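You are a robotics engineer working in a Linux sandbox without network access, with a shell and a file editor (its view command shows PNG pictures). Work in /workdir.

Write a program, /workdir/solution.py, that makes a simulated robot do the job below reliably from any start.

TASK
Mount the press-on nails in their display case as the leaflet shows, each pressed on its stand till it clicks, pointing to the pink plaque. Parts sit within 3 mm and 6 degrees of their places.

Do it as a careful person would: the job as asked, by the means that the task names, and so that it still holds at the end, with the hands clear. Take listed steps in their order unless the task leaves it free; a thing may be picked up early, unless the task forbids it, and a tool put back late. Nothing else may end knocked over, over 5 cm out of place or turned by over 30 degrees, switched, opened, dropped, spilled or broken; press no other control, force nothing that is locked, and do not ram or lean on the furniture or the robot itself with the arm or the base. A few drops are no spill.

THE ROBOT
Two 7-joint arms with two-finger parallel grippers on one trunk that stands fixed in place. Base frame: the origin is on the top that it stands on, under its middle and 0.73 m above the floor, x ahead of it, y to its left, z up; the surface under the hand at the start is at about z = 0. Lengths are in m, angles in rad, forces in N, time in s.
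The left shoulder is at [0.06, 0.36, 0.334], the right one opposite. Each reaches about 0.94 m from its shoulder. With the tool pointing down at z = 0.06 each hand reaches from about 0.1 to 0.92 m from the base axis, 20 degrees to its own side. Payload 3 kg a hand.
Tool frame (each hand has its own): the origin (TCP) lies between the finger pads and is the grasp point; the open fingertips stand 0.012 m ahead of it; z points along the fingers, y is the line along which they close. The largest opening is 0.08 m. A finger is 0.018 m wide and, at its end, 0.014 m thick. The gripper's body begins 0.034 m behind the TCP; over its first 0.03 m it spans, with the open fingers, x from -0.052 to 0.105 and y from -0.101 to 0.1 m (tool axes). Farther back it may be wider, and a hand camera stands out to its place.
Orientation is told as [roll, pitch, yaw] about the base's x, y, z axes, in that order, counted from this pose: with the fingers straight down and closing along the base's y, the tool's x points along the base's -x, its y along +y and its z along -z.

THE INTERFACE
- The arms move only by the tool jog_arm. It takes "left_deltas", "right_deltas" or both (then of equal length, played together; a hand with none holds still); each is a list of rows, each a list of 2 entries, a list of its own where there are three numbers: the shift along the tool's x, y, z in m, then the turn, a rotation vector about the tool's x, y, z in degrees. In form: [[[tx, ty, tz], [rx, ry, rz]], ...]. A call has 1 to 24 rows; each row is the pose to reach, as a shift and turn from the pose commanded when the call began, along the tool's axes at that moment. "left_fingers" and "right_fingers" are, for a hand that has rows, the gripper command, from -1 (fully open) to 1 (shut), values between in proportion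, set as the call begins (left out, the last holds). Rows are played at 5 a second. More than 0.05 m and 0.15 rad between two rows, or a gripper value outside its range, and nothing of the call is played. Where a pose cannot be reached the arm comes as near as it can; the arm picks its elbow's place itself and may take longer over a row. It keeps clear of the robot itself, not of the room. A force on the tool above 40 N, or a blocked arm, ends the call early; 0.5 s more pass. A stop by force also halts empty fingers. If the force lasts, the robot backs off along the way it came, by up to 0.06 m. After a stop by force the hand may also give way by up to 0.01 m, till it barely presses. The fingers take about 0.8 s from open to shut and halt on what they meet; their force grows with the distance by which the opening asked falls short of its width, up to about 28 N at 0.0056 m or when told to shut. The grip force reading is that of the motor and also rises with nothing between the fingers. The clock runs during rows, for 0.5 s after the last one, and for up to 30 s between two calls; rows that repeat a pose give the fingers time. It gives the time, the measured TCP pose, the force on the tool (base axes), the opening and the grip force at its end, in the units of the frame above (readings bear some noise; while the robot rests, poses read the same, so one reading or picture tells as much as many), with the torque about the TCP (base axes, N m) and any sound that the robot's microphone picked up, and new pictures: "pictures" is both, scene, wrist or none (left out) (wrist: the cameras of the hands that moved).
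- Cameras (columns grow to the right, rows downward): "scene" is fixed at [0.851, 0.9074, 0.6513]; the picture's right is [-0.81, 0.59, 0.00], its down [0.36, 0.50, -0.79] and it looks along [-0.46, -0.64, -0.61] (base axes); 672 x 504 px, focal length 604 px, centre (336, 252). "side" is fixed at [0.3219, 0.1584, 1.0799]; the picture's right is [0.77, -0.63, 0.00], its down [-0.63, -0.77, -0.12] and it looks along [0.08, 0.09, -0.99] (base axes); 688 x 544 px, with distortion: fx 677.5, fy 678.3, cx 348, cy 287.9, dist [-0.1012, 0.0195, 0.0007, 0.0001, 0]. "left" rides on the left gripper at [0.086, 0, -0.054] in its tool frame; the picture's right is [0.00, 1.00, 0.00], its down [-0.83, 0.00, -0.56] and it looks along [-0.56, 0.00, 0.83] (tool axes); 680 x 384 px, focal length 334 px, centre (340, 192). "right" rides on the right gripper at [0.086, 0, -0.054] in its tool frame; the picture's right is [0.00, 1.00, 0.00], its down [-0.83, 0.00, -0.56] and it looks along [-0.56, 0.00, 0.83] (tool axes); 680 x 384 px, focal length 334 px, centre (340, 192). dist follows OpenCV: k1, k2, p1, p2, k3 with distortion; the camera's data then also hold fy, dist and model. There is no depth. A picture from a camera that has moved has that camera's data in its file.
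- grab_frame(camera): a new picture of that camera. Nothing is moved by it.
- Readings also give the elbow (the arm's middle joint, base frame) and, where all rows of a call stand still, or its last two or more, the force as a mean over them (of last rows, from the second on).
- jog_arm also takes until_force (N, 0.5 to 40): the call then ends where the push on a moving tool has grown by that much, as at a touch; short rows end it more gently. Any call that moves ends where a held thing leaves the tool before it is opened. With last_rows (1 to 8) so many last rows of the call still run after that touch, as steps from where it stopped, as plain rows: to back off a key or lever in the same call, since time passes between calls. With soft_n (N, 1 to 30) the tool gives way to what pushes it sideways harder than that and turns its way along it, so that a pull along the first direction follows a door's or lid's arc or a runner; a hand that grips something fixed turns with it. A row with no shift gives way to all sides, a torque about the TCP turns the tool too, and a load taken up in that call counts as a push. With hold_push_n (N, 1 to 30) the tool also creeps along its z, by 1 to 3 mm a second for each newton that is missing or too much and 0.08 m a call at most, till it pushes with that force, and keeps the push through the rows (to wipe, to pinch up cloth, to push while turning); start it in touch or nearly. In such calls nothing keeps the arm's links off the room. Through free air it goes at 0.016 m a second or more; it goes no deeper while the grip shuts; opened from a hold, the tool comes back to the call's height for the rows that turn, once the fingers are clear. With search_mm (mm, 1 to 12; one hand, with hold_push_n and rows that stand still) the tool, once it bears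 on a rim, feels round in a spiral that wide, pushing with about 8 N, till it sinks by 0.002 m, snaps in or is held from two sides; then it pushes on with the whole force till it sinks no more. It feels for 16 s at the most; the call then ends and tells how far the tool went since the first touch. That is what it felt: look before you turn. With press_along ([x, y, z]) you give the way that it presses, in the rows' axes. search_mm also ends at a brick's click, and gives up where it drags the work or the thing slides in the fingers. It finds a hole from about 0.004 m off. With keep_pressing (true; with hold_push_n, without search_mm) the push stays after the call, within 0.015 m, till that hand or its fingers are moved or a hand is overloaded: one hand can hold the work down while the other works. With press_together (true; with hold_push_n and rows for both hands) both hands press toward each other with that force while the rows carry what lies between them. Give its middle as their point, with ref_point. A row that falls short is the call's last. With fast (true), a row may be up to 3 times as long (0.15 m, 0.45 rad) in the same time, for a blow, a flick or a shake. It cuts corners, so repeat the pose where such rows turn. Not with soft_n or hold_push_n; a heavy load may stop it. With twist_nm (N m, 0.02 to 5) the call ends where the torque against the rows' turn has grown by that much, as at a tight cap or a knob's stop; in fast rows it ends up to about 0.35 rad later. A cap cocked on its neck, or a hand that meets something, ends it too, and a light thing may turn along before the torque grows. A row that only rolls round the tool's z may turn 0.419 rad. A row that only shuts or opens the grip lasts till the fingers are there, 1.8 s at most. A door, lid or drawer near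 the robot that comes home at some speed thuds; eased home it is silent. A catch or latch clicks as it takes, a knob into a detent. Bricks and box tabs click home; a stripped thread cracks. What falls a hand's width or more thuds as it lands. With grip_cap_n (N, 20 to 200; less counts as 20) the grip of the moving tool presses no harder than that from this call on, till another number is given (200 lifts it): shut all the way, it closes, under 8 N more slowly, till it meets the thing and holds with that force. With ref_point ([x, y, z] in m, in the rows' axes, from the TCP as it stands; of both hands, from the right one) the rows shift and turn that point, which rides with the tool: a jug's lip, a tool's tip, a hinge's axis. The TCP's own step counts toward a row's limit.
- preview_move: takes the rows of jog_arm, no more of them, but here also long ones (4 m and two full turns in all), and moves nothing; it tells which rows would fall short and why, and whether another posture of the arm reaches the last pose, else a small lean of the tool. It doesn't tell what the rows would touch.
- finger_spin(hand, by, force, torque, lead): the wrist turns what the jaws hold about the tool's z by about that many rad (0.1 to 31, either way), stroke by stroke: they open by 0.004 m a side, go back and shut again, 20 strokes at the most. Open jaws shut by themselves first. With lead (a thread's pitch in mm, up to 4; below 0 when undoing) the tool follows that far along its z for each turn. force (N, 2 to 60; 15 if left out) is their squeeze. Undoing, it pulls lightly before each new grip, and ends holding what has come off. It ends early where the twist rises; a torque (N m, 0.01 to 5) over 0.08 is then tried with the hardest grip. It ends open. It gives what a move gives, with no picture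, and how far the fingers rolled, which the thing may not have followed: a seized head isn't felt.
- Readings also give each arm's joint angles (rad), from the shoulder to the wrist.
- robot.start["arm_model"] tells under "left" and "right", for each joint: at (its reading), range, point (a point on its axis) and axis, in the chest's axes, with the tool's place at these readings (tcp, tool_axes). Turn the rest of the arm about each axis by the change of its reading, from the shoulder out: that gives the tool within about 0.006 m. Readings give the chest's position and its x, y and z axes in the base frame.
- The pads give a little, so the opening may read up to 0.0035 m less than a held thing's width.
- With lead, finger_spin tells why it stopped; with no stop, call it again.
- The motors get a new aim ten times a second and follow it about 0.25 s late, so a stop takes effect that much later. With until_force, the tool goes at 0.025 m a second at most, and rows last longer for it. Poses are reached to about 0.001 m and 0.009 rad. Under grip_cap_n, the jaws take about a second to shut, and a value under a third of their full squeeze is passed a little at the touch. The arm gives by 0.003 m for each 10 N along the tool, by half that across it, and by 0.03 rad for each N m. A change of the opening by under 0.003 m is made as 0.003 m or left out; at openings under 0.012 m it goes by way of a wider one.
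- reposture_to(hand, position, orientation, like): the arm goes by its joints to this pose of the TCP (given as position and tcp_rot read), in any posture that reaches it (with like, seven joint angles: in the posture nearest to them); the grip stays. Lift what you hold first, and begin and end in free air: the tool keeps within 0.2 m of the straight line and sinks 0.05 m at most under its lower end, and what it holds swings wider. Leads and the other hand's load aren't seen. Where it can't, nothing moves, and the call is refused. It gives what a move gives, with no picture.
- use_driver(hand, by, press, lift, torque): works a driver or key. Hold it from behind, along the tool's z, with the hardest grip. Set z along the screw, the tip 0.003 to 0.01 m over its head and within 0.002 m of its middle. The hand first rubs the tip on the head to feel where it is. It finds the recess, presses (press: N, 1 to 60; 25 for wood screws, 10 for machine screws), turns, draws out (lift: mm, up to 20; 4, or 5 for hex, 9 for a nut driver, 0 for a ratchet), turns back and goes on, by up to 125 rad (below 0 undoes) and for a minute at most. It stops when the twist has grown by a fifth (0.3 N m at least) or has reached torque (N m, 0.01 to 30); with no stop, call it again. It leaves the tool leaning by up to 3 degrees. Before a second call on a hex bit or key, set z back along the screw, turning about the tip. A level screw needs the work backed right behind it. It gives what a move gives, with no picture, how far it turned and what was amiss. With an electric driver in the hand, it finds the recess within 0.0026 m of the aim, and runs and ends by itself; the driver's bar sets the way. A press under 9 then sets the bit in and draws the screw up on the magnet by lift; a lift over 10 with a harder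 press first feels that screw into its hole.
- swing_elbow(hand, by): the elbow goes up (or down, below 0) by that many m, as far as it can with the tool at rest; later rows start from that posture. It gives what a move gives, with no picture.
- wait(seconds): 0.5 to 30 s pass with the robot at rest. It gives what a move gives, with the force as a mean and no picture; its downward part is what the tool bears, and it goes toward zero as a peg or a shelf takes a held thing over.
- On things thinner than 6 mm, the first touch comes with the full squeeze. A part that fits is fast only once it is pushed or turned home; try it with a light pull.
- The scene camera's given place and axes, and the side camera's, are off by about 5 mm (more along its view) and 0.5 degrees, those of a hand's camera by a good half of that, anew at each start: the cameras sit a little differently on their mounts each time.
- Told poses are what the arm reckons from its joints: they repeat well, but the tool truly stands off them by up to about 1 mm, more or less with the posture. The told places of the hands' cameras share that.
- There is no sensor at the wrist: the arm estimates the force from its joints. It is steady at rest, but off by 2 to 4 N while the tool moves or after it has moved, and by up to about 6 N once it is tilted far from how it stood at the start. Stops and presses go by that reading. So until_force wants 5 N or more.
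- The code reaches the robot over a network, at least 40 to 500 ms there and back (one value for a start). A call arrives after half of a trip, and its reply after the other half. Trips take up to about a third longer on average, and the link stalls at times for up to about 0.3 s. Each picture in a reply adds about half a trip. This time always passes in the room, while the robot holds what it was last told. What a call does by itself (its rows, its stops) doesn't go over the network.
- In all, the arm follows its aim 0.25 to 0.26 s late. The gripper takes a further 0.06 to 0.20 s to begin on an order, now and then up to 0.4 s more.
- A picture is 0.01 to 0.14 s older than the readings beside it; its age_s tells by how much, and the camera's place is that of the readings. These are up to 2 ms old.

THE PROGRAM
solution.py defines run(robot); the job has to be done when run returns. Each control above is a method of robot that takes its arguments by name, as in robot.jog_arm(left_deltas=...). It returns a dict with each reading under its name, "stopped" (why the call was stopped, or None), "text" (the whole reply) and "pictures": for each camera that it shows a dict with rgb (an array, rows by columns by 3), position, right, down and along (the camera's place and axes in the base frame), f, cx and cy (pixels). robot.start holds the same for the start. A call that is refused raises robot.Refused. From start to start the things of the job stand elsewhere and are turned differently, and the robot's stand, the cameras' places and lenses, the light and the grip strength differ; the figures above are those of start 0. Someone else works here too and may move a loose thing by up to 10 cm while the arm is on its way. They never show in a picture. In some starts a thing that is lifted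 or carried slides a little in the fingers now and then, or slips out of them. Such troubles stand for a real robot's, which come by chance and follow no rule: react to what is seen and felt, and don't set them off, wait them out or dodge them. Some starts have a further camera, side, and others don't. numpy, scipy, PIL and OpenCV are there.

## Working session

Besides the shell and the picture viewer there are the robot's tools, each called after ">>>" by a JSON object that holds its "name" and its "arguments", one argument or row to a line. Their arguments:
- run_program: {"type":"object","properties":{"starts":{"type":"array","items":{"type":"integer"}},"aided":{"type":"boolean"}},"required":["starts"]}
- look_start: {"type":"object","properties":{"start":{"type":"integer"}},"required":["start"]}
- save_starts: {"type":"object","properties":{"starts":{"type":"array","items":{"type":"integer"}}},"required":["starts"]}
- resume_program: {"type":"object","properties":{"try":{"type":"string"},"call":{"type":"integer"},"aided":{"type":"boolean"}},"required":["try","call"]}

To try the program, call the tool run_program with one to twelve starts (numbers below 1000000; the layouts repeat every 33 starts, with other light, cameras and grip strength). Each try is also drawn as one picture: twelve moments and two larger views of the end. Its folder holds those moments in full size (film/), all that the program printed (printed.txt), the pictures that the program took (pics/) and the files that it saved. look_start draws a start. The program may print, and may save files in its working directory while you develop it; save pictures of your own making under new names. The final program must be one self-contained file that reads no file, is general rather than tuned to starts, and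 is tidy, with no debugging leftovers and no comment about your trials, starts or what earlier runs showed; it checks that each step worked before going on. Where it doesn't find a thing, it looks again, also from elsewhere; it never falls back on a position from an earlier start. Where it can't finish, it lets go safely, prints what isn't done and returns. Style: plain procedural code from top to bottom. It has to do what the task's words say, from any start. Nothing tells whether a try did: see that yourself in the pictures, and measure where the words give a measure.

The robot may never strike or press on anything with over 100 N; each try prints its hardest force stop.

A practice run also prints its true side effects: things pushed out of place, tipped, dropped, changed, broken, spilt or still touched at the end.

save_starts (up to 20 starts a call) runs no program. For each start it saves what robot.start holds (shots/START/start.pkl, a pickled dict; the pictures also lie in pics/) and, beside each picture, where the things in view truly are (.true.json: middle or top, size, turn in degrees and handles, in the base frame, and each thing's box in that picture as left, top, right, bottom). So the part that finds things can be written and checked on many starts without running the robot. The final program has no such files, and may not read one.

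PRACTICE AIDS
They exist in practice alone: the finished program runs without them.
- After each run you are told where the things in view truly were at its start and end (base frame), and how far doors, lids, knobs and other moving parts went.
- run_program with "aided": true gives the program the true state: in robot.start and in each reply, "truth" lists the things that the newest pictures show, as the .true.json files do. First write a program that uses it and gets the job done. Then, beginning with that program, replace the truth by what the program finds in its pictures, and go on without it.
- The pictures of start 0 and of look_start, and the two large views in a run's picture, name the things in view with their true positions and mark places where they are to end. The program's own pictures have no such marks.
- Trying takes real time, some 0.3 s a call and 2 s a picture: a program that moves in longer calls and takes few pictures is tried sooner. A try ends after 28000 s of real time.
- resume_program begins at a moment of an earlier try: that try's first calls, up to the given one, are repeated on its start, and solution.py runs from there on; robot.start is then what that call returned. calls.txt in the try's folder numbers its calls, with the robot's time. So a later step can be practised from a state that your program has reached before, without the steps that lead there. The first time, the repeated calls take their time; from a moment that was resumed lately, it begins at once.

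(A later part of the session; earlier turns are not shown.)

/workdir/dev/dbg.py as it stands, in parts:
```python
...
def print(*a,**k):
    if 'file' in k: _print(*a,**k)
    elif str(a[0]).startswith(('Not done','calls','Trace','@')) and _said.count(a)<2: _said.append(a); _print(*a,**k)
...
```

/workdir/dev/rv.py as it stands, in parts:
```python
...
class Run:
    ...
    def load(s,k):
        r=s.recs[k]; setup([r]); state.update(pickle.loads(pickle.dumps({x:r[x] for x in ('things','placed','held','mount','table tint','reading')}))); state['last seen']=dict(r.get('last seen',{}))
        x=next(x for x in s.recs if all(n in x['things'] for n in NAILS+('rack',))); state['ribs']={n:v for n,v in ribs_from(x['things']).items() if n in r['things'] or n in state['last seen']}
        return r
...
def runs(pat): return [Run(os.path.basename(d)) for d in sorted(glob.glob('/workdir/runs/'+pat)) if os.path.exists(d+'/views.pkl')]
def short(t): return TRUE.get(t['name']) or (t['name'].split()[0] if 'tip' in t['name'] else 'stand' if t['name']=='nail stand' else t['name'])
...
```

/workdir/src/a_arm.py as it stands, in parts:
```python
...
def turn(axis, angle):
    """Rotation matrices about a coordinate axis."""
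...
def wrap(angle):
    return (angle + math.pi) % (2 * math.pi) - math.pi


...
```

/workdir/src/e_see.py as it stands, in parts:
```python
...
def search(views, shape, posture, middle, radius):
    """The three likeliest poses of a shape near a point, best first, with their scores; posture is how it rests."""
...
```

```bash
cd /workdir && cat src/f_find.py
```

```text
# ---------------------------------------------------------------- finding things

CLOSE_FIT = (10, 6, 4, 3, 2, 2, 2)


def look(hand):
    return make_view(act("grab_frame", camera=hand)["pictures"][hand], hand)


def view_from(hand, target, distance, leans=(0.59, 0.4, 0.2), yaws=np.arange(0, 6.2, math.pi / 6)):
    """Look at a point from the handiest posture; gives a list with that view, or an empty one."""
    held = state["held"]
    planes, options = solids(without(state["things"], held and held["name"])), []
    for yaw in yaws:
        for rank, lean in enumerate(leans):
            tool = at(*target, yaw, lean) @ DOWNWARD @ at(*-placed(CAMERA, (0, 0, distance)))
            if ball_gap([tool], carried_balls(hand), planes) > 0.02:
                options += [(cost + 0.4 * rank + 0.15 * np.linalg.norm(joints - joints_of(hand)), joints)
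                            for joints, cost in zip(*usable_postures(hand, tool, planes))]
    if not options:
        return []
    travel(hand, min(options, key=lambda option: option[0])[1])
    return [look(hand)]


def learn_camera(hand):
    """Look at the fingers at several openings, over the table."""
    for along in (0.65, 0.4, 0.15):
        if hand in state["calibrated"] or state["held"]:
            return
        views = view_from(hand, room_point(along * (1 if hand == state["near"] else 0.6), 0.05), 0.44)
        for opening in (0.012, 0.03):
            set_fingers(hand, opening)
            views.append(look(hand))
        state["mount"][hand] = CAMERA
        if calibrate(hand, views) > 0.4:
            state["calibrated"].add(hand)
        set_fingers(hand, 0.08)


def looking_hand():
    """The hand to look with, its camera ready."""
    hand = state["held"]["hand"] if state["held"] else state["near"]
    learn_camera(hand)
    if not state["held"] and width_of(hand) < 0.07:
        set_fingers(hand, 0.08)
    return hand


def looks_of(name):
    """A thing's shape as it shows close up: the cover's rim, a stand down to its hole, the base with what is in it."""
    if name == "cover":
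        return COVER_RIM
    if name in STANDS and name in state["placed"]:
        return [part("gold", rings((0.011, 0.0075)))] + shape_of(name)[1:]
    if name != "base":
        return shape_of(name)
    inside = without(state["placed"], "cover")
    holes = [hole for index, hole in enumerate(shape_of(name)[3:]) if stand_in(index) is None]
    return shape_of(name)[:3] + holes + [part(tint, placed(place, points)) for other, place in inside.items()
                                         for tint, points, _ in looks_of(other)]


def stand_in(index):
    """The stand that is seated in a hole."""
    seated = [name for name, place in state["placed"].items() if name in STANDS and apart(place, seat(index)) < 0.01]
    return seated[0] if seated else None


def note(name, pose):
    """Take down where a thing is; what is set in the base goes with it."""
    state["things"][name] = pose
    if name == "base":
        state["things"].update({other: pose @ place for other, place in state["placed"].items()})


def play_of(name, pose, shift):
    """How far a resting thing may be from where it is thought to be, as shifts and turns in its own axes."""
    if name in STANDS:
        return [shift, shift, 0.0005, 0, 0, 0] if is_upright(pose) else [0.001, shift, shift, 40 * shift, 0.05, 0]
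    if name in NAILS:
        return [shift, shift, 0.0005, 0.003, 0.003, 30 * shift]
    return [shift, shift, 0.0005, 0.002, 0.002, 5 * shift]


def rivals(name, pose):
    """The poses for which this one is easily taken."""
    if name in NAILS and not is_perched(pose):
        return turned(pose, 2) + turned(pose @ at(pitch=math.pi), 2)
    if name in STANDS and not is_upright(pose) and pose[2, 3] > 0.023:
        return [pose, at(z=-0.004) @ pose @ at(pitch=-0.35)]
    return turned(pose, 2 if name in ("leaflet", *NAILS) else 1)


def guesses(name, views, middle, radius):
    """The likely poses of a thing near a point, in all the ways in which it may rest."""
    things, fell = state["things"], name in state["last seen"]
    shape = shape_of(name) + COVER_RIM if name == "cover" else looks_of(name)
    rests = [at(z=ON_RIB if name in NAILS else 0)]
    if name in NAILS and fell:
        rests += [at(z=0.003), at(z=0.071)]
    if name in STANDS and fell:
        rests += [LYING, at(z=0.016) @ LYING]
    found = [(score, pose, rest) for rest in rests for pose, score in search(views, shape, rest, middle, radius)]
    log("guesses", name, ["%.2f" % entry[0] for entry in found])
    ground = solids({other: things[other] for other in ("leaflet", "base", "rack", "cover") if other in things})
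    places = [place for _, names, place in steps_left() if name in names and name != "cover"]
    poses = [things["base"] @ place for place in places if fell and "base" in things]
    for score, pose, rest in found:
        if score > max(0.18, 0.7 * max(entry[0] for entry in found)):
            if is_on_rib(pose) and (not fell or "rack" in things and apart(pose, things["rack"]) < 0.085):
                poses.append(pose)
            if fell and name in NAILS + STANDS:
                floor = floor_under(placed(pose, (0, 0, 0.015 * (name in STANDS))) + (0, 0, 0.04), ground)
                height = 0.003 if name in NAILS else 0 if is_upright(pose) else LYING[2, 3]
                poses.append(at(z=floor + height - pose[2, 3]) @ pose)
            elif name not in NAILS:
                poses += turned(pose, 2 if name == "base" else 1)
    return poses


def uncluttered(name, views):
    """The views without the things that could be taken for this one or that hide it."""
    others = ["leaflet"] + (["base"] if name == "cover" else [*STANDS] if name in STANDS else [])
    others += [other for other in NAILS + STANDS if is_held(other)]
    views = hiding(views, *(other for other in others if other != name))
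    for view, rib in itertools.product(views, free_ribs() if name == "white" and "rack" in state["things"] else ()):
        blank_out(view, placed(state["things"]["rack"] @ rib, RIB * (0.6, 0.9, 1)))
    return views


def shows_pattern(name, view, pose):
    """Only a nail's top side has a pattern; the green one's is a thin stripe, which from afar merely makes it paler."""
    middle = [[x * width_across(name) * np.interp(y, (-0.012, -0.004), (0.05, 0.25)), y, 0.002]
              for y in np.linspace(-0.012, 0.01, 23) for x in np.linspace(-1, 1, 7)]
    greenness = np.log((view["rgb"][..., 1] + 4) / (view["rgb"][..., 0] + 4))
    plain = np.maximum(greenness, view["tints"]["table"]) if name == "green" else view["tints"][shape_of(name)[0][0]]
    return np.percentile(sample(plain, project(view, placed(pose, middle))[None]), 8) < 0.25


def mistakes(name, pose):
    """How often a thing was thought to be at this place and wasn't."""
    return min(2, sum(other == name and apart(pose, place) < 0.012 for other, place in state["mistaken"]))


def doubt(name):
    """A thing doesn't seem to be where it was thought to be."""
    if name in NAILS and is_on_rib(state["things"][name]):
        forget("rack")
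    elif has_fallen(name):
        state["mistaken"].append((name, state["things"][name]))
    forget(name)


def best_fit(name, views, shape, poses, shift, reaches):
    """Fit a thing from several poses and their rivals; gives the best agreement and its pose."""
    fits = [fit(views, shape, guess, play_of(name, guess, shift), reaches)
            for pose in poses for guess in rivals(name, pose)]
    log("fits", name, ["%.2f" % agreement(views, shape, pose) for pose in fits])
    fits = [(agreement(views, shape, pose) - 0.1 * mistakes(name, pose), pose) for pose in fits]
    fits.sort(key=lambda entry: -entry[0])
    if not fits:
        return 0, None
    share, best = fits[0]
    if name in NAILS and not is_perched(best):
        face_up = all(shows_pattern(name, view, best) for view in views)
        best = next((pose for _, pose in fits if (pose[2, 2] > 0) == face_up and apart(pose, best) < 0.01), best)
    return share, best


def find(name, views, middle, radius):
    """Look for a thing near a point in views from above."""
    things, views = state["things"], uncluttered(name, views)
    if name in STANDS and name not in state["last seen"]:
        views = hiding(views, "rack")
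    least = 0.35 if name == "white" and name in state["last seen"] else 0.2
    shift, reaches = (0.03, (60, 40, 40, 25, 25, 12, 8, 5, 3)) if name == "leaflet" else (0.006, (12, 8, 5, 3, 3))
    share, pose = best_fit(name, views, looks_of(name), guesses(name, views, middle, radius), shift, reaches)
    if share > least:
        before = state["last seen"].get(name, pose)
        if name in ("rack", "cover"):
            pose = min(turned(pose, 2), key=lambda same: difference(same, before))
        elif name in NAILS and name not in state["ribs"]:
            state["ribs"][name] = min(RIBS, key=lambda rib: apart(things["rack"] @ rib, pose))
        note(name, pose)
        things.update({nail: pose @ inverse(before) @ things[nail] for nail in riders(name)})
        state["home"][name] = pose @ inverse(before) @ state["home"].get(name, before)
        log("found", name, error=(name, pose))


def missing():
    return [name for name in ("leaflet", "base", "rack", "cover", *STANDS, *NAILS) if name not in state["things"]]


def survey(hand, offset):
    """Look over the whole table for the things whose places aren't known."""
    things, views = state["things"], []
    for along, inward in ((0.68, -0.07), (0.68, 0.18), (0.4, 0.18), (0.12, 0.18), (0.12, -0.07), (0.4, -0.07)):
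        views += view_from(hand, room_point(along + offset[0], inward + offset[1]), 0.44)
    if "leaflet" not in things:
        facing = math.atan2(state["inward"][1], state["inward"][0]) + np.array([0, -0.3, 0.3])
        views += view_from(hand, room_point(0.45 + offset[0], 0.42, 0.1), 0.5, (0, -0.2, 0.2), facing)
    for name in missing():
        if name == "leaflet":
            find(name, views, room_point(0.45, 0.45), 0.25)
        elif name not in NAILS or name in state["last seen"]:
            find(name, views, room_point(0.42, 0.08), 0.56)
        elif "rack" in things:
            find(name, views, things["rack"][:3, 3], 0.09)


def find_nearby(name):
    """Look for a thing round the place where it was last seen."""
    middle = state["last seen"][name][:3, 3] * (1, 1, 0)
    views = views_round(middle, 0.3)
    if views:
        find(name, views, middle, 0.2)


def find_missing():
    """Look for what isn't known, at last everywhere and from other sides; what has strayed gets a second look."""
    things, lost = state["things"], [name for name in missing() if name in state["last seen"]]
    for name in lost:
        find_nearby(name)
    for offset in ((0, 0), (0.1, -0.07), (-0.1, 0.05)):
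        if missing():
            survey(looking_hand(), offset)
    for name in lost:
        if name in things and has_fallen(name) and apart(things[name], state["last seen"][name]) > 0.06:
            state["last seen"][name] = things.pop(name)
            find_nearby(name)
            if name not in things:
                state["mistaken"].append((name, state["last seen"][name]))
    if missing():
        raise Trouble("can't find the " + ", ".join(missing()))


def confirm(name, views):
    """Fit a thing anew to one close view or two; raises Trouble if it isn't there."""
    if not views:
        raise Trouble(f"there is no way to look at the {name}")
    views, guess, shape = uncluttered(name, views), state["things"][name], looks_of(name)
    shift, reaches = 0.004 / len(views), (20, 12, 8, 5, 3, 3, 2, 2, 2)[2 * len(views) - 2:]
    share, pose = best_fit(name, views, shape, [guess], shift, reaches)
    if name == "base" and len(views) == 1:
        rival_share, rival = best_fit(name, views, shape, [guess @ at(PITCH), guess @ at(-PITCH)], shift, reaches)
        pose = rival if rival_share > share + 0.12 else pose
    share = agreement(views[-1:], shape[2:] if name == "cover" and len(views) > 1 else shape, pose)
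    log("confirm", name, "agreement %.2f" % share, "moved", between(guess, pose), error=(name, pose))
    hard_to_see = name in state["last seen"] or is_held("cover") or "cover" in state["placed"]
    if share < (0.28 if not hard_to_see else 0.11 if name == "base" else 0.15):
        doubt(name)
        raise Trouble(f"the {name} isn't where it was")
    note(name, pose)
    return pose


def sits_askew(name, view, guess, level_share):
    """Whether the held nail fits the picture better when it is tilted about its edges."""
    edge = at(0, 0.002, -0.003)
    shape = [part(tint, placed(inverse(edge), points)) for tint, points, _ in shape_of(name)]
    play = [0.0003, 0.001, 0.001, 0.15, 0.15, 0.05]
    fits = [fit([view], shape, guess @ edge @ at(pitch=pitch, roll=roll), play, CLOSE_FIT)
            for pitch, roll in ((0, 0), (0.3, 0), (-0.3, 0), (0, 0.3), (0, -0.3))]
    shares = [agreement([view], shape, pose) for pose in fits]
    tilt = np.linalg.norm(between(guess, fits[np.argmax(shares)])[3:5])
    log("askew?", "%.2f tilt %.2f width change %.2f" % (max(shares), tilt, 1000 * (view["width"] - state["held"]["width"])))
    return max(shares) > max(level_share + 0.04, 0.38) and tilt > 0.2


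def check_hold(view):
    """See how the held thing sits in the fingers, where it may have slid or swung unless it is held by its ends."""
    held, view = state["held"], dict(view, open=view["open nearby"])
    name, guess = held["name"], view["tool"] @ inverse(held["as taken"])
    if by_ends(name, held["hold"]):
        return
    play = ([0.0003, 0.0002, 0.003, 0.005, 0.005, 0] if name in STANDS else
            [0.003, 0.0003, 0.003, 0.002, 0.05, 0.005] if name == "cover" else
            [0.0003, 0.0008, 0.002, 0.02, 0.01, 0.05])
    fits = [fit([view], looks_of(name), at(z=-sunk) @ guess, play, CLOSE_FIT) for sunk in (0, 0.005, 0.01, 0.015)]
    shares = [agreement([view], looks_of(name), pose) for pose in fits]
    pose = fits[np.argmax(shares - 0.03 * np.arange(4))]
    log("in hand", name, "agreement %.2f %.2f" % (shares[0], max(shares[1:])), "moved", between(guess, pose), error=(name, pose))
    changed = abs(view["width"] - held["width"]) > 0.00045
    unlike = max(shares) < 0.12 and name != "white" and not is_perched(held["rest"])
    if name in NAILS and state["askew"][name] < 2 and (changed or unlike or sits_askew(name, view, guess, max(shares))):
        state["askew"][name] += 1
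        held["tries"] = 0
        raise Trouble(f"the {name} nail sits askew in the fingers")
    if max(shares) > 0.25 and (name == "cover" or pose[2, 3] < guess[2, 3] + 0.0012):
        held["hold"] = inverse(pose) @ view["tool"]
        state["things"][name] = pose
    elif name == "cover":
        raise Trouble("the cover has shifted in the fingers")


def views_round(point, distance):
    """Two views of a point from above, from different sides."""
    hand, aside = looking_hand(), 0.2 * distance * state["along"]
    return view_from(hand, point + aside, distance) + view_from(hand, point - aside, distance)


def views_across(point, distance):
    """Slanting views from the base's front and back, in which the nails stand out against the table."""
    hand, yaws = looking_hand(), yaw_of(state["things"]["base"]) + np.array([0, 0.4, -0.4, 0.8, -0.8])
    views = [view for side in (1, -1)
             for view in view_from(hand, point, distance, (-0.2, 0, 0.2), yaws + side * math.pi / 2)]
    return views or views_round(point, distance)


def fit_placed(name, views):
    """How clearly the pictures show a part near where it was set, its pose, and whether that is its place."""
    expected, shape = state["things"][name], shape_of(name) if name == "cover" else looks_of(name)
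    spin = 0.3 if name in NAILS else 0 if name in STANDS else 0.1
    pose = fit(views, shape, expected, [0.003, 0.003, 0.0003, 0.005, 0.005, spin], CLOSE_FIT)
    share, off = agreement(views, shape, pose), between(expected, pose)
    log("placed", name, "agreement %.2f" % share, off, error=(name, expected))
    straight = abs(off[5]) < min(0.1, 0.05 + 0.015 * state["turns"][name] + (name not in state["clicked"]))
    return share, pose, share > (0.1 if name == "cover" else 0.22) and np.linalg.norm(off[:2]) < 0.003 and straight


def check_placed(name, views):
    """Make sure that a part sits in its place; in case of doubt, look again from close by."""
    first = fit_placed(name, views)
    if first[2]:
        return
    views = (views_across if name in NAILS else views_round)(state["things"][name][:3, 3], 0.2)
    confirm("base", views)
    second = fit_placed(name, views)
    if not second[2]:
        forget(name)
        share, pose, _ = max(first, second, key=lambda found: found[0])
        if share > (0.22 if name in state["clicked"] else 0.28 if name in NAILS else 0.4):
            note(name, pose)
        raise Trouble(f"the {name} isn't in its place")


def inspect_base():
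    """Make sure that everything that was set in the base is still there."""
    views = views_round(placed(state["things"]["base"], (0, 0, 0.03)), 0.26)
    confirm("base", views)
    for index, nail in enumerate(NAILS):
        if stand_in(index):
            check_placed(nail if nail in state["placed"] else stand_in(index), views)
    state["inspected"] = True
```

```bash
cd /workdir/dev && cat pv.py rv.py && python3 pv.py 054_start524 66 67 68 71 72 75
```

```text
# pv.py run k... : crops around the hand of logged pictures (k = picture number as in the log)
from rv import *
r=Run(sys.argv[1]); ims=[]; Z=float(os.environ.get('Z',1.5)); B=[int(x) for x in os.environ.get('B','190,110,300,240').split(',')]
for k in map(int,sys.argv[2:]):
    v=r.view(k-1); th=state['things']; items=[(looks_of(n),th[n]) for n in th if n in os.environ.get('N','').split(',')]
    ims.append(draw(v,items,B,Z))
    if os.environ.get('T'): ims.append(cv2.resize(tint_pic(v)[B[1]:B[1]+B[3],B[0]:B[0]+B[2]],None,fx=Z,fy=Z))
n=int(os.environ.get('C',3)); ims+=[0*ims[0]]*(-len(ims)%n)
cv2.imwrite('/tmp/v.png',np.vstack([np.hstack(ims[i:i+n]) for i in range(0,len(ims),n)]))
# replay of logged views
from off import *
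import os
def log(*a,**k): pass
class Run:
    def __init__(s,name):
        s.d='/workdir/runs/'+name; s.recs=pickle.load(open(s.d+'/views.pkl','rb'))
        s.files=sorted((f for f in glob.glob(s.d+'/pics/*.png') if '/000_' not in f),key=lambda f:int(f.split('/')[-1].split('_')[0])); s.log=open(s.d+'/log.txt').read().split('\n')
        s.after={}; k=None
        for l in s.log:
            m=re.match(r'\d+ picture (\d+)',l)
            if m: k=int(m[1])-1; s.after[k]=[]
            elif l.startswith('#') and k is not None: s.after[k].append(l[2:])
    def load(s,k):
        r=s.recs[k]; setup([r]); state.update(pickle.loads(pickle.dumps({x:r[x] for x in ('things','placed','held','mount','table tint','reading')}))); state['last seen']=dict(r.get('last seen',{}))
        x=next(x for x in s.recs if all(n in x['things'] for n in NAILS+('rack',))); state['ribs']={n:v for n,v in ribs_from(x['things']).items() if n in r['things'] or n in state['last seen']}
        return r
    def view(s,k):
        r=s.load(k); v=make_view(load_pic(s.files[k]),r['hand']); v['hand']=r['hand']; v['truth']=r['truth']; return v
    def where(s,pat): return [k for k,a in s.after.items() if any(re.search(pat,l) for l in a)]
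def runs(pat): return [Run(os.path.basename(d)) for d in sorted(glob.glob('/workdir/runs/'+pat)) if os.path.exists(d+'/views.pkl')]
def short(t): return TRUE.get(t['name']) or (t['name'].split()[0] if 'tip' in t['name'] else 'stand' if t['name']=='nail stand' else t['name'])
def truth_of(v,name,pose):
    c=pose[:3,3] if name in NAILS else placed(pose,(points_of(name).min(0)+points_of(name).max(0))/2)
    ts=[t for t in v['truth'] or [] if short(t)==name.split()[0]]
    if not ts: return None,None
    t=min(ts,key=lambda t:np.linalg.norm(c-t['centre'])); return t,1000*(c-t['centre'])
def in_tool(v,e):
    t=v['tool']; x=t[:2,0]/np.linalg.norm(t[:2,0]); return np.array([e[:2]@x,e[:2]@t[:2,1],e[2]])
```

View /tmp/v.png

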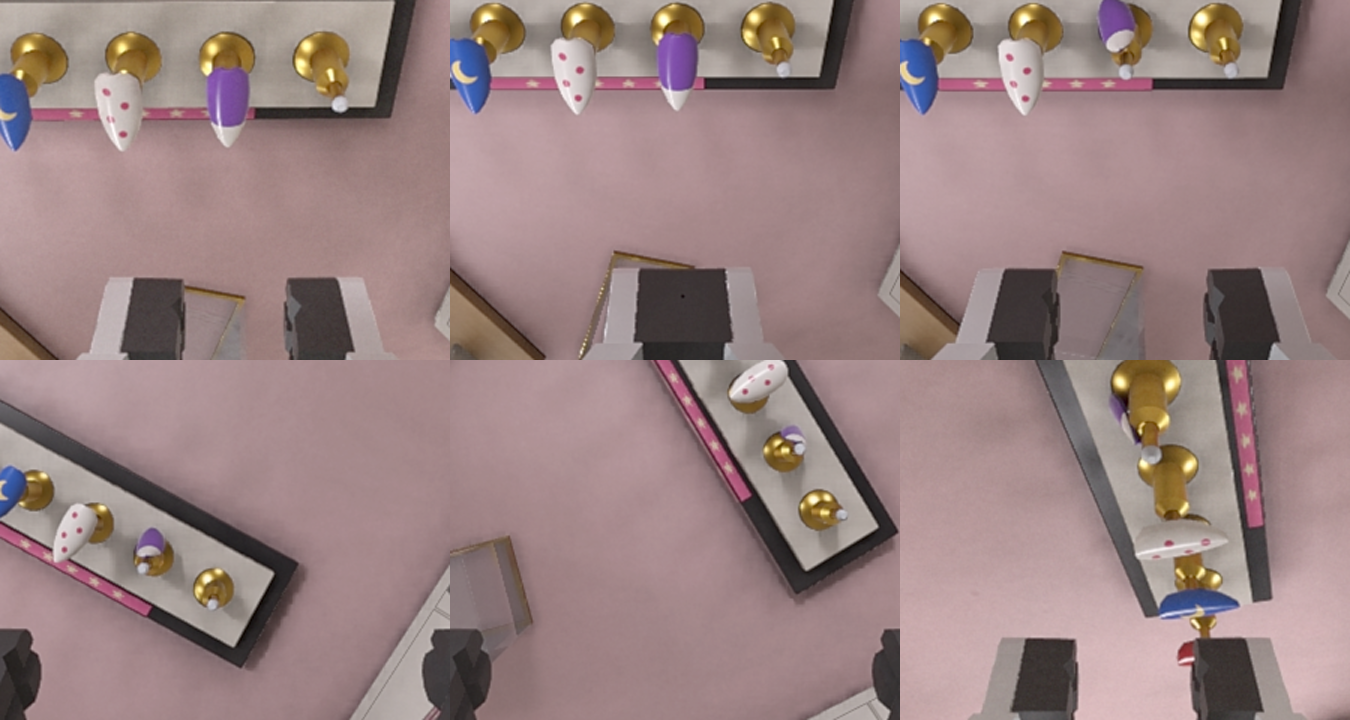

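```bash
cd /workdir && cat src/d_move.py
```

```text
# ---------------------------------------------------------------- moving

def act(control, **arguments):
    """Call a control and keep track of the readings and of what is in the hand."""
    reply = getattr(state["robot"], control)(**arguments)
    state["reading"].update(reply)
    if "snap" in str(reply.get("heard")):
        state["clicked"].update(name for name in NAILS if name in state["placed"] or is_held(name))
    held = state["held"]
    if held:
        state["things"][held["name"]] = tool_of(held["hand"]) @ inverse(held["hold"])
        width = width_of(held["hand"])
        if width < held["asked"] + 0.0005 or "left the tool" in (reply.get("stopped") or ""):
            state["held"] = None
            state["aim"][held["hand"]] = tool_of(held["hand"])
            forget(held["name"])
            raise Trouble(f"the {held['name']} slipped out of the fingers")
        if abs(width - held["width"]) > 0.0015:
            held["tries"] = 0
    return reply


def is_held(name):
    return bool(state["held"]) and state["held"]["name"] == name


def forget(name):
    """A thing is no longer where it was; if it lay on the rack, that may have been moved with it."""
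    things = state["things"]
    if name in things:
        pose = state["last seen"][name] = things.pop(name)
        if "rack" in things and apart(pose, things["rack"]) < 0.11 and pose[2, 3] < 0.024:
            forget("rack")
    state["placed"].pop(name, None)
    state["inspected"] = False


def bumped():
    """Something was in the way, so the cover, the one tall thing that is loose, may have been moved."""
    if not is_held("cover") and "cover" not in state["placed"]:
        forget("cover")


def carried_balls(hand):
    """Balls that fill the fingers and what they hold, in the tool's axes."""
    balls, held = finger_balls(width_of(hand)), state["held"]
    if not held or held["hand"] != hand:
        return balls
    low, high = points_of(held["name"]).min(0), points_of(held["name"]).max(0)
    middles = (low + high) / 2 + np.outer(np.linspace(-0.4, 0.4, 5), (high[0] - low[0], 0, 0))
    radius = math.hypot(*(high - low)[1:]) / 2
    return np.vstack([balls, np.insert(placed(inverse(held["hold"]), middles), 3, radius, 1)])


def route(hand, goal):
    """Postures that lead to the goal clear of everything, by straight joint moves."""
    start, rng, held = joints_of(hand), state["rng"], state["held"]
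    planes, carried = solids(without(state["things"], held and held["name"])), carried_balls(hand)

    def spare(joints):
        tips, axes = link_frames(hand, joints)[6]
        load = distance_to(planes, tips[:, None] + carried[:, :3] @ axes.swapaxes(1, 2)) - carried[:, 3]
        room = np.minimum(room_gap(hand, joints, planes), load.min(1))
        return np.minimum(own_gap(hand, joints, joints_of(OTHER[hand])) - 0.02, room - 0.025)

    ends = np.array([start, goal])
    tight = np.minimum(spare(ends), 0) - 0.002
    edge = min(TABLE_EDGE + 0.08, *link_frames(hand, ends)[6][0] @ state["inward"]) - 0.01 if held else -9

    def is_clear(a, b):
        joints = np.linspace(a, b, int(np.abs(b - a).max() / 0.04) + 2)
        needed = np.minimum((tight + 0.04 * np.abs(joints[:, None] - ends).max(-1)).min(1), 0)
        tips = link_frames(hand, joints)[6][0]
        astray = np.linalg.norm(tips - np.linspace(tips[0], tips[-1], len(tips)), axis=1).max()
        return (astray < 0.17 and tips[:, 2].min() > tips[[0, -1], 2].min() - 0.035
                and (tips @ state["inward"]).min() > edge and (spare(joints) >= needed).all())

    if is_clear(start, goal):
        return [goal]
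    for spread in (0.15, 0.3, 0.6, 1.0):
        via = start + rng.uniform(-0.2, 1.2, (1500, 1)).clip(0, 1) * (goal - start) + rng.normal(0, spread, (1500, 7))
        via[::2, [2, 4]] *= 0.3
        via[::2, 5] = math.pi - via[::2, 1] - via[::2, 3]
        via = via[((via > LOW + 0.05) & (via < HIGH - 0.05)).all(1)]
        nodes = np.vstack([ends, via[(spare(via) > 0.005) & (link_frames(hand, via)[6][0][:, 2] > 0.11)][:90]])
        tips, axes = link_frames(hand, nodes)[6]
        cost = np.linalg.norm(nodes[:, None] - nodes, axis=-1) + 2 + axes[:, 2, 2] + 3 * tips[:, 2]
        checked = set()
        for _ in range(400):
            before = dijkstra(cost, indices=0, return_predecessors=True)[1]
            if before[1] < 0:
                break
            chain = [1]
            while chain[0]:
                chain.insert(0, before[chain[0]])
            for a, b in zip(chain, chain[1:]):
                if (a, b) not in checked and not is_clear(nodes[a], nodes[b]):
                    cost[a, b] = cost[b, a] = 0
                    break
                checked.add((a, b))
            else:
                return list(nodes[chain[1:]])
    state["failed"].append((hand, pose_from(*link_frames(hand, goal)[6])))
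    raise Trouble(f"there is no clear way for the {hand} arm")


def travel(hand, goal):
    """Take the arm through free air into a posture, once the other arm is folded away."""
    other = OTHER[hand]
    if np.abs(joints_of(other) - rest_posture(other)).max() > 0.3:
        follow_route(other, rest_posture(other))
    follow_route(hand, goal)


def follow_route(hand, goal):
    """A leg that the robot refuses is gone in halves."""
    legs = route(hand, goal)
    while legs:
        tool = pose_from(*link_frames(hand, legs[0])[6])
        try:
            reply = act("reposture_to", hand=hand, position=tool[:3, 3].tolist(), like=legs[0].tolist(),
                        orientation=Rotation.from_matrix((tool @ DOWNWARD)[:3, :3]).as_euler("xyz").tolist())
        except state["robot"].Refused:
            if np.abs(legs[0] - joints_of(hand)).max() > 0.4 and len(legs) < 12:
                legs.insert(0, (legs[0] + joints_of(hand)) / 2)
            else:
                move(hand, tool)
                legs.pop(0)
            continue
        state["aim"][hand] = tool_of(hand) if reply["stopped"] else tool
        if reply["stopped"]:
            bumped()
            raise Trouble(f"the {hand} arm was stopped on its way: {reply['stopped']}")
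        legs.pop(0)


def jog(hand, *poses, step=0.02, opening=None, **options):
    """Lead the tool straight through some poses and let it come to rest, or stop where the options say."""
    aim = state["aim"][hand]
    rows = []
    for start, end in zip((aim,) + poses, poses):
        change = between(start, end)
        count = int(max(np.linalg.norm(change[:3]) / step, np.linalg.norm(change[3:]) / 0.1)) + 1
        rows += [between(aim, start @ nudge(change * (row + 1) / count)) for row in range(count)]
    rows = [[row[:3].tolist(), np.degrees(row[3:]).tolist()] for row in rows + rows[-1:]]
    if opening is not None:
        options[hand + "_fingers"] = float(np.clip(1 - opening / 0.04, -1, 1))
    reply = act("jog_arm", **{hand + "_deltas": rows}, **options)
    state["aim"][hand] = tool_of(hand) if reply["stopped"] or "out of reach" in reply["text"] else poses[-1]
    return reply


def move(hand, *poses, **options):
    """Jog through free air, and make sure of getting there."""
    reply = jog(hand, *poses, **options)
    if difference(tool_of(hand), poses[-1]) > 0.004:
        state["failed"].append((hand, poses[-1]))
        if reply["stopped"]:
            bumped()
        raise Trouble(f"the {hand} hand fell short: {reply['stopped'] or 'out of reach'}")


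def touch_down(hand, depth, force=6):
    """Sink slowly till the tool meets something, by this depth at most; tells whether it did."""
    goal = at(z=-depth) @ state["aim"][hand]
    reply = jog(hand, goal, step=max(0.0015, depth / 22), until_force=force)
    if "out of reach" in reply["text"] and not reply["stopped"] and difference(tool_of(hand), goal) > 0.007:
        state["failed"].append((hand, goal))
        raise Trouble(f"the {hand} hand can't get low enough")
    return bool(reply["stopped"])


def set_fingers(hand, opening):
    jog(hand, state["aim"][hand], opening=opening)


def rise(hand, height):
    """Go straight up till the tool is at least this high."""
    if tool_of(hand)[2, 3] < height - 0.005:
        jog(hand, at(z=height - state["aim"][hand][2, 3]) @ state["aim"][hand])


def home_in(hand, pose, along, across):
    """The joints stick, so go up and come down till the tool is this close to a pose, along the pads and across."""
    for _ in range(6):
        off = between(tool_of(hand), pose)
        if abs(off[1]) < across and math.hypot(off[0], off[2] / 2) < along:
            return
        aim = state["aim"][hand] @ nudge(0.8 * off)
        move(hand, at(z=0.006) @ aim, aim, step=0.003)
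```

```bash
cd /workdir; cat dev/dbg.py | head -90
```

```text
# ---- development only
import pickle, time, traceback
TRUE={'nail display base':'base','clear cover':'cover','leaflet':'leaflet','nail drying block':'rack'}
def short(t): return TRUE.get(t['name']) or (t['name'].split()[0] if 'tip' in t['name'] else 'stand' if t['name']=='nail stand' else t['name'])
class Logged:
    def __init__(s,r): s.r=r; s.start=r.start; s.Refused=r.Refused; s.n=0; s.pic=0; s.f=open('log.txt','w'); s.truth=r.start.get('truth') or []; s.views=[]
    def __getattr__(s,name):
        def f(**kw):
            s.n+=1
            a={k:((len(v),np.round(v[-1],4).tolist()) if k.endswith('deltas') else np.round(v,3).tolist() if isinstance(v,(list,float)) else v) for k,v in kw.items() if k not in('hand','orientation')}
            try: r=getattr(s.r,name)(**kw)
            except s.Refused as e:
                print(s.n,name,a,'REFUSED',e,file=s.f,flush=True); raise
            h='left' if 'left' in str(kw) else 'right'
            extra=[l for l in r['text'].split('\n') if not l.startswith(('left_','left e','left j','right_','right e','right j','chest','time','stops so'))]
            if name=='grab_frame':
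                s.pic+=1; print(s.n,'picture',s.pic,h,file=s.f,flush=True)
                if 'truth' in r: s.truth=r['truth']+[t for t in s.truth if t['name'] not in [u['name'] for u in r['truth']]]
                s.views.append(dict(n=s.n,hand=h,reading={k:v for k,v in state['reading'].items() if k not in('pictures','text','truth')},truth=r.get('truth'),**{k:pickle.loads(pickle.dumps(state[k])) for k in state if k not in ('robot','reading','rng')}))
                pickle.dump(s.views,open('views.pkl','wb'))
            else: print(s.n,name,h[0],a,'->',r.get('time'),r.get(h+'_position'),r.get(h+'_tcp_rot'),'F',r.get(h+'_wrist_force'),'w',r.get(h+'_width'),r.get(h+'_joint angles'),[e[:200] for e in extra],file=s.f,flush=True)
            return r
        return f
def fmt(a): return '[%.1f %.1f %.1f mm %.1f %.1f %.1f deg]'%(*a[:3]*1000,*np.degrees(a[3:])) if isinstance(a,np.ndarray) and a.shape==(6,) else np.round(a,4) if isinstance(a,(float,np.ndarray)) else a
def log(*a,error=None):
    a=[fmt(x) for x in a]
    if error and getattr(state['robot'],'truth',None):
        name,pose=error; pts=placed(pose,points_of(name)); c=pose[:3,3] if name in NAILS else placed(pose,(points_of(name).min(0)+points_of(name).max(0))/2)
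        ts=[t for t in state['robot'].truth if short(t)==name.split()[0]]
        if ts:
            t=min(ts,key=lambda t:np.linalg.norm(c-t['centre'])); d=1000*(c-t['centre'])
            a.append('| err %.1f %.1f %.1f yaw %.0f tilt %.0f true tilt %s'%(*d,0 if name in STANDS else math.degrees(wrap(yaw_of(pose)-math.radians(t['yaw']))),math.degrees(math.acos(min(pose[2,2],1))),t.get('tilt')))
    print('#',*a,file=state['robot'].f,flush=True)
_run=run
import builtins; _print=builtins.print
_said=[]
def print(*a,**k):
    if 'file' in k: _print(*a,**k)
    elif str(a[0]).startswith(('Not done','calls','Trace','@')) and _said.count(a)<2: _said.append(a); _print(*a,**k)
def run(robot):
    t=time.time(); c=time.process_time(); r=Logged(robot)
    try: _run(r)
    except Exception: print(traceback.format_exc()[-700:]); print(traceback.format_exc(),file=r.f,flush=True)
    print('calls',r.n,'pics',r.pic,'real %.0f cpu %.0f'%(time.time()-t,time.process_time()-c))
```

```bash
cd /workdir/dev && cat > st2.py <<'EOF'
# stats of nails resting on their stands before the press
from rv import *
rows=[]
for pat in sys.argv[1:]:
  for r in runs(pat):
    L=r.log; pic=None; low=None; cur=None
    for i,l in enumerate(L):
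        m=re.match(r'\d+ picture (\d+)',l)
        if m: pic=int(m[1])-1
        if l.startswith('# lowered'): low=[float(x) for x in re.search(r'\[(\S+) (\S+) (\S+) mm',l).groups()]; lowline=L[i-1]
        m=re.match(r'# placed (red|blue|white|purple|green) agreement (\S+) \[(\S+) (\S+) ',l)
        if m and i+1<len(L) and L[i+1].startswith('# press plan'):
            t=r.recs[pic]['truth']; n=[x for x in t if short(x)==m[1]]; 
            if not n: continue
            n=n[0]; ss=[x for x in t if short(x)=='stand']; b=[x for x in t if short(x)=='base']
            if not ss or not b: continue
            s=min(ss,key=lambda x:np.linalg.norm(np.array(x['centre'])-n['centre']))
            R=turn(2,math.radians(b[0]['yaw'])); d=R.T@(np.array(n['centre'])-s['centre'])*1000
            j=i+2; pr=[]
            while j<len(L) and not L[j].startswith(('# placed','# TROUBLE')):
                if L[j].startswith('# press '): pr.append(L[j])
                j+=1
            ok=bool(pr) and pr[-1].endswith('True')
            f=[float(x) for x in re.search(r'\[(\S+) (\S+) (\S+) mm',pr[0]).groups()] if pr else [9,9,9]
            tyaw=float(re.findall(r'\[([-\d.]+), ([-\d.]+), ([-\d.]+)\] F',lowline)[0][2])
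            rel=math.degrees(wrap(tyaw-math.radians(b[0]['yaw'])))
            # lowered offset into base axes (goal - tool) -> tool - goal
            T=turn(2,tyaw)@np.diag([-1,1,-1.]); lo=-R.T@T@np.array(low)
            rows.append((r.d[-12:],m[1],d[0],d[1],lo[0],lo[1],float(m[3]),float(m[4]),f[0],f[1],ok,len(pr),rel))
A=np.array([x[2:] for x in rows],float)
print(len(rows),'fails',int((A[:,8]==0).sum()))
print('mean',A.mean(0).round(2)); print('sd',A.std(0).round(2))
print('corr true/lowered/seen x',np.corrcoef(A[:,[0,2,4]].T).round(2).tolist())
print('corr true/lowered/seen y',np.corrcoef(A[:,[1,3,5]].T).round(2).tolist())
for x in rows:
    if not x[10] or math.hypot(x[2],x[3])>1.9: print(x[0],x[1],'true %.1f %.1f low %.1f %.1f seen %.1f %.1f finger %.1f %.1f'%x[2:10],x[10],x[11],'%.0f'%x[12])
pickle.dump(rows,open('/tmp/st2.pkl','wb'))
EOF
python3 st2.py '049_*' '050_*' '051_*' '052_*' '054_*' 2>&1 | tail -40; python3 - <<'EOF'
import pickle
v=pickle.load(open('/workdir/runs/054_start524/views.pkl','rb'))
print(v[65]['truth'][:2])
EOF
```

```text
052_start514 green true -0.3 -2.2 low 0.4 0.0 seen 0.1 -0.6 finger 0.7 -0.7 True 5 90
052_start515 white true 1.1 -1.6 low 0.8 0.3 seen -0.5 1.5 finger 0.1 0.4 True 6 90
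052_start516 red true 0.7 -2.1 low -0.3 -0.4 seen -0.1 1.0 finger 0.1 -0.4 True 3 90
052_start516 purple true -0.3 -2.0 low 1.1 -0.2 seen -0.4 -0.2 finger -0.3 0.4 True 5 180
052_start516 green true 0.7 -2.1 low 0.9 -0.0 seen 0.3 -0.1 finger 0.0 0.0 True 5 -0
052_start517 white true -0.2 -2.8 low -0.5 -0.1 seen 0.1 -0.2 finger 0.5 -0.5 True 4 90
052_start517 green true 0.6 -2.2 low -0.2 -1.3 seen 0.1 -1.6 finger 0.8 -0.1 True 4 -90
052_start518 white true -0.7 -2.1 low 0.2 1.3 seen 0.3 1.0 finger -0.3 0.8 True 4 88
052_start518 purple true -0.7 -2.1 low -1.6 0.7 seen 0.4 0.9 finger -0.9 -0.1 True 6 -90
052_start518 green true -0.0 -2.8 low 0.2 0.7 seen 0.2 0.6 finger 1.2 -0.6 True 5 89
052_start519 red true 0.3 -2.2 low -0.4 -0.3 seen 0.1 -2.2 finger -0.2 -0.5 True 6 -91
054_start520 red true 0.6 -2.2 low 0.5 -0.6 seen 0.1 0.3 finger -0.3 0.7 True 5 91
054_start520 blue true 0.6 -2.2 low 0.7 -0.6 seen 0.1 1.2 finger -0.4 0.4 True 4 89
054_start520 white true -0.4 -2.0 low 0.3 -0.5 seen 0.4 0.9 finger -0.6 0.5 True 6 90
054_start520 purple true 0.6 -2.2 low 0.1 -0.1 seen -0.1 -0.9 finger 0.9 -0.4 True 5 -90
054_start520 green true -0.4 -2.0 low 0.6 0.2 seen 0.1 0.5 finger 0.9 -0.8 True 6 -180
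054_start521 red true 1.2 -1.9 low -0.5 0.0 seen 0.1 0.1 finger -0.4 0.4 True 5 -0
054_start521 purple true -0.1 -2.2 low -0.7 0.7 seen 0.5 -1.4 finger 0.3 -0.3 True 4 -89
054_start522 white true -0.4 -2.2 low -0.5 -0.0 seen -0.3 -1.1 finger -0.4 0.7 True 5 -89
054_start523 red true 0.6 -2.2 low 0.0 0.2 seen 0.1 -0.2 finger 0.8 0.6 True 5 -90
054_start524 red true 0.1 -2.2 low 0.0 0.2 seen -0.3 -0.9 finger 1.3 0.1 True 5 -90
054_start524 blue true 0.1 -2.2 low 0.2 0.3 seen -0.0 -1.5 finger 0.0 0.5 True 4 -90
054_start524 purple true 0.4 1.4 low 0.0 1.3 seen -0.2 0.9 finger -0.3 -1.4 False 7 -90
054_start525 red true -0.4 -1.9 low 0.0 0.3 seen -0.3 0.5 finger 1.0 -0.6 True 3 89
054_start525 blue true 0.5 -2.2 low 0.0 0.3 seen 0.5 1.6 finger 0.2 -0.4 True 5 89
054_start525 white true -0.4 -1.9 low -0.2 -0.2 seen -0.2 -1.1 finger -0.1 -0.2 True 4 -90
054_start525 purple true -0.4 -1.9 low 0.1 0.2 seen 0.2 -1.4 finger 0.9 -0.2 True 3 -89
054_start526 blue true -0.4 -2.2 low 0.5 -0.1 seen 1.4 -0.2 finger 0.0 0.4 True 4 0
054_start526 white true 0.5 -1.9 low 1.2 0.2 seen 0.8 0.2 finger -0.2 -0.4 True 6 -0
054_start526 purple true 0.5 -1.9 low -0.0 0.4 seen 1.6 -0.0 finger -1.1 -0.2 True 4 0
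054_start526 green true 0.5 -1.9 low -0.1 0.0 seen 0.0 0.5 finger 0.4 0.8 True 5 90
054_start527 red true 0.2 -2.8 low 0.3 0.4 seen 0.2 -0.8 finger 0.5 0.7 True 5 -90
054_start527 blue true -0.6 -2.2 low -0.0 -0.3 seen -0.2 1.1 finger 0.3 0.4 True 5 89
054_start527 white true -0.6 -2.2 low 0.7 0.2 seen 0.1 0.8 finger 0.4 1.4 True 6 90
054_start527 purple true 0.2 -2.8 low 0.1 -0.6 seen 0.0 -1.4 finger 0.3 0.7 True 5 -91
054_start527 green true 0.2 -2.8 low -0.0 -0.3 seen -0.3 -1.1 finger 0.1 0.7 True 4 -91
054_start528 white true -0.4 -2.0 low 0.3 0.3 seen 0.0 0.5 finger 0.2 -0.4 True 6 90
054_start531 red true -0.1 -2.2 low 0.5 -0.5 seen 0.3 -0.7 finger -0.7 0.3 True 5 -91
054_start531 purple true 0.8 -1.8 low 0.1 0.4 seen -0.2 0.7 finger -0.0 0.7 True 3 89
054_start531 green true -0.1 -2.2 low 0.4 -0.3 seen 0.1 0.4 finger 0.2 -1.1 True 4 90
[{'name': 'nail display base', 'centre': [0.446, 0.242, 0.011], 'size': [0.226, 0.07, 0.021], 'yaw': -29.0, 'tilt': 0, 'foot_top_z': [0.0, 0.021]}, {'name': 'nail stand', 'centre': [0.513, 0.206, 0.037], 'size': [0.022, 0.022, 0.046], 'yaw': 158.0, 'tilt': 0, 'foot_top_z': [0.014, 0.06]}]
```

```bash
cd /workdir/dev && python3 - <<'EOF'
import pickle,numpy as np,math
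rows=pickle.load(open('/tmp/st2.pkl','rb'))
A=np.array([x[2:] for x in rows],float)
print(len(rows),'fails',int((A[:,8]==0).sum()))
print('mean',A.mean(0).round(2)); print('sd',A.std(0).round(2))
print('corr true/lowered/seen x',np.corrcoef(A[:,[0,2,4]].T).round(2).tolist())
print('corr true/lowered/seen y',np.corrcoef(A[:,[1,3,5]].T).round(2).tolist())
print(np.histogram(A[:,1],np.arange(-5,3,.5)))
print(np.histogram(A[:,3],np.arange(-3,3,.5)))
for x in rows:
    if not x[10] or math.hypot(x[2],x[3]+1.9)>1.3 or abs(x[5])>1.1: print(x[0],x[1],'true %.1f %.1f low %.1f %.1f seen %.1f %.1f finger %.1f %.1f'%x[2:10],x[10],x[11],'%.0f'%x[12])
EOF
grep -n "def place_of" -A8 ../src/b_things.py; grep -n "ON_STAND =" ../src/*.py
```

```text
264 fails 4
mean [-1.000e-02 -1.740e+00  0.000e+00 -2.000e-02  1.400e-01 -1.700e-01
  2.000e-01  1.400e-01  9.800e-01  4.700e+00 -1.292e+01]
sd [ 0.47  0.59  0.43  0.43  0.41  0.94  1.07  1.11  0.12  1.03 93.97]
corr true/lowered/seen x [[1.0, 0.01, 0.11], [0.01, 1.0, -0.05], [0.11, -0.05, 1.0]]
corr true/lowered/seen y [[1.0, 0.12, 0.15], [0.12, 1.0, 0.29], [0.15, 0.29, 1.0]]
(array([ 0,  0,  0,  0, 14, 93, 39, 92, 21,  1,  1,  2,  1,  0,  0]), array([-5. , -4.5, -4. , -3.5, -3. , -2.5, -2. , -1.5, -1. , -0.5,  0. ,
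        0.5,  1. ,  1.5,  2. ,  2.5]))
(array([  0,   0,   0,   3,  35,  99, 100,  24,   3,   0,   0]), array([-3. , -2.5, -2. , -1.5, -1. , -0.5,  0. ,  0.5,  1. ,  1.5,  2. ,
        2.5]))
049_start474 purple true -1.1 0.9 low -0.4 0.1 seen -0.2 0.6 finger -0.5 -0.2 True 5 -90
049_start474 green true 0.2 -2.0 low -0.4 -0.1 seen 0.7 0.3 finger 9.0 9.0 False 0 89
049_start476 blue true 1.3 -1.5 low 0.1 0.1 seen 0.3 1.5 finger 0.3 0.8 True 4 90
049_start476 purple true 0.7 -0.7 low -0.1 0.0 seen -0.1 -0.2 finger 0.3 0.9 True 5 -91
049_start479 blue true 0.7 -0.7 low 0.0 -0.4 seen 0.2 -0.1 finger 9.0 9.0 False 0 -89
050_start491 blue true 0.5 -0.9 low 0.1 1.3 seen -0.0 -0.6 finger -0.3 0.7 True 4 -91
051_start504 purple true -0.7 -0.7 low 0.2 -0.1 seen -0.2 -0.5 finger 0.2 -0.8 True 6 -88
051_start507 blue true -1.0 -0.1 low -0.4 0.1 seen -0.7 0.5 finger 0.1 0.6 True 4 -90
051_start507 green true 0.2 -2.0 low 0.1 -0.6 seen 0.1 -0.8 finger 9.0 9.0 False 0 -90
052_start512 green true 0.7 -0.8 low 0.8 -1.1 seen 0.1 -0.7 finger -1.2 0.0 True 7 -89
052_start517 green true 0.6 -2.2 low -0.2 -1.3 seen 0.1 -1.6 finger 0.8 -0.1 True 4 -90
052_start518 white true -0.7 -2.1 low 0.2 1.3 seen 0.3 1.0 finger -0.3 0.8 True 4 88
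052_start519 green true -1.4 0.2 low -0.5 0.3 seen -0.5 0.5 finger -0.1 -0.2 True 4 -90
054_start522 green true -0.8 0.6 low -0.2 0.1 seen -0.1 0.1 finger 0.4 0.5 True 5 -89
054_start524 purple true 0.4 1.4 low 0.0 1.3 seen -0.2 0.9 finger -0.3 -1.4 False 7 -90
158:def place_of(name):
159-    """Where a nail or the cover belongs, in the base's axes."""
160-    return at(z=PLINTH) if name == "cover" else seat(NAILS.index(name)) @ at(0, -0.0018, ON_STAND - PLINTH)
../src/b_things.py:11:ON_STAND = 0.058
```

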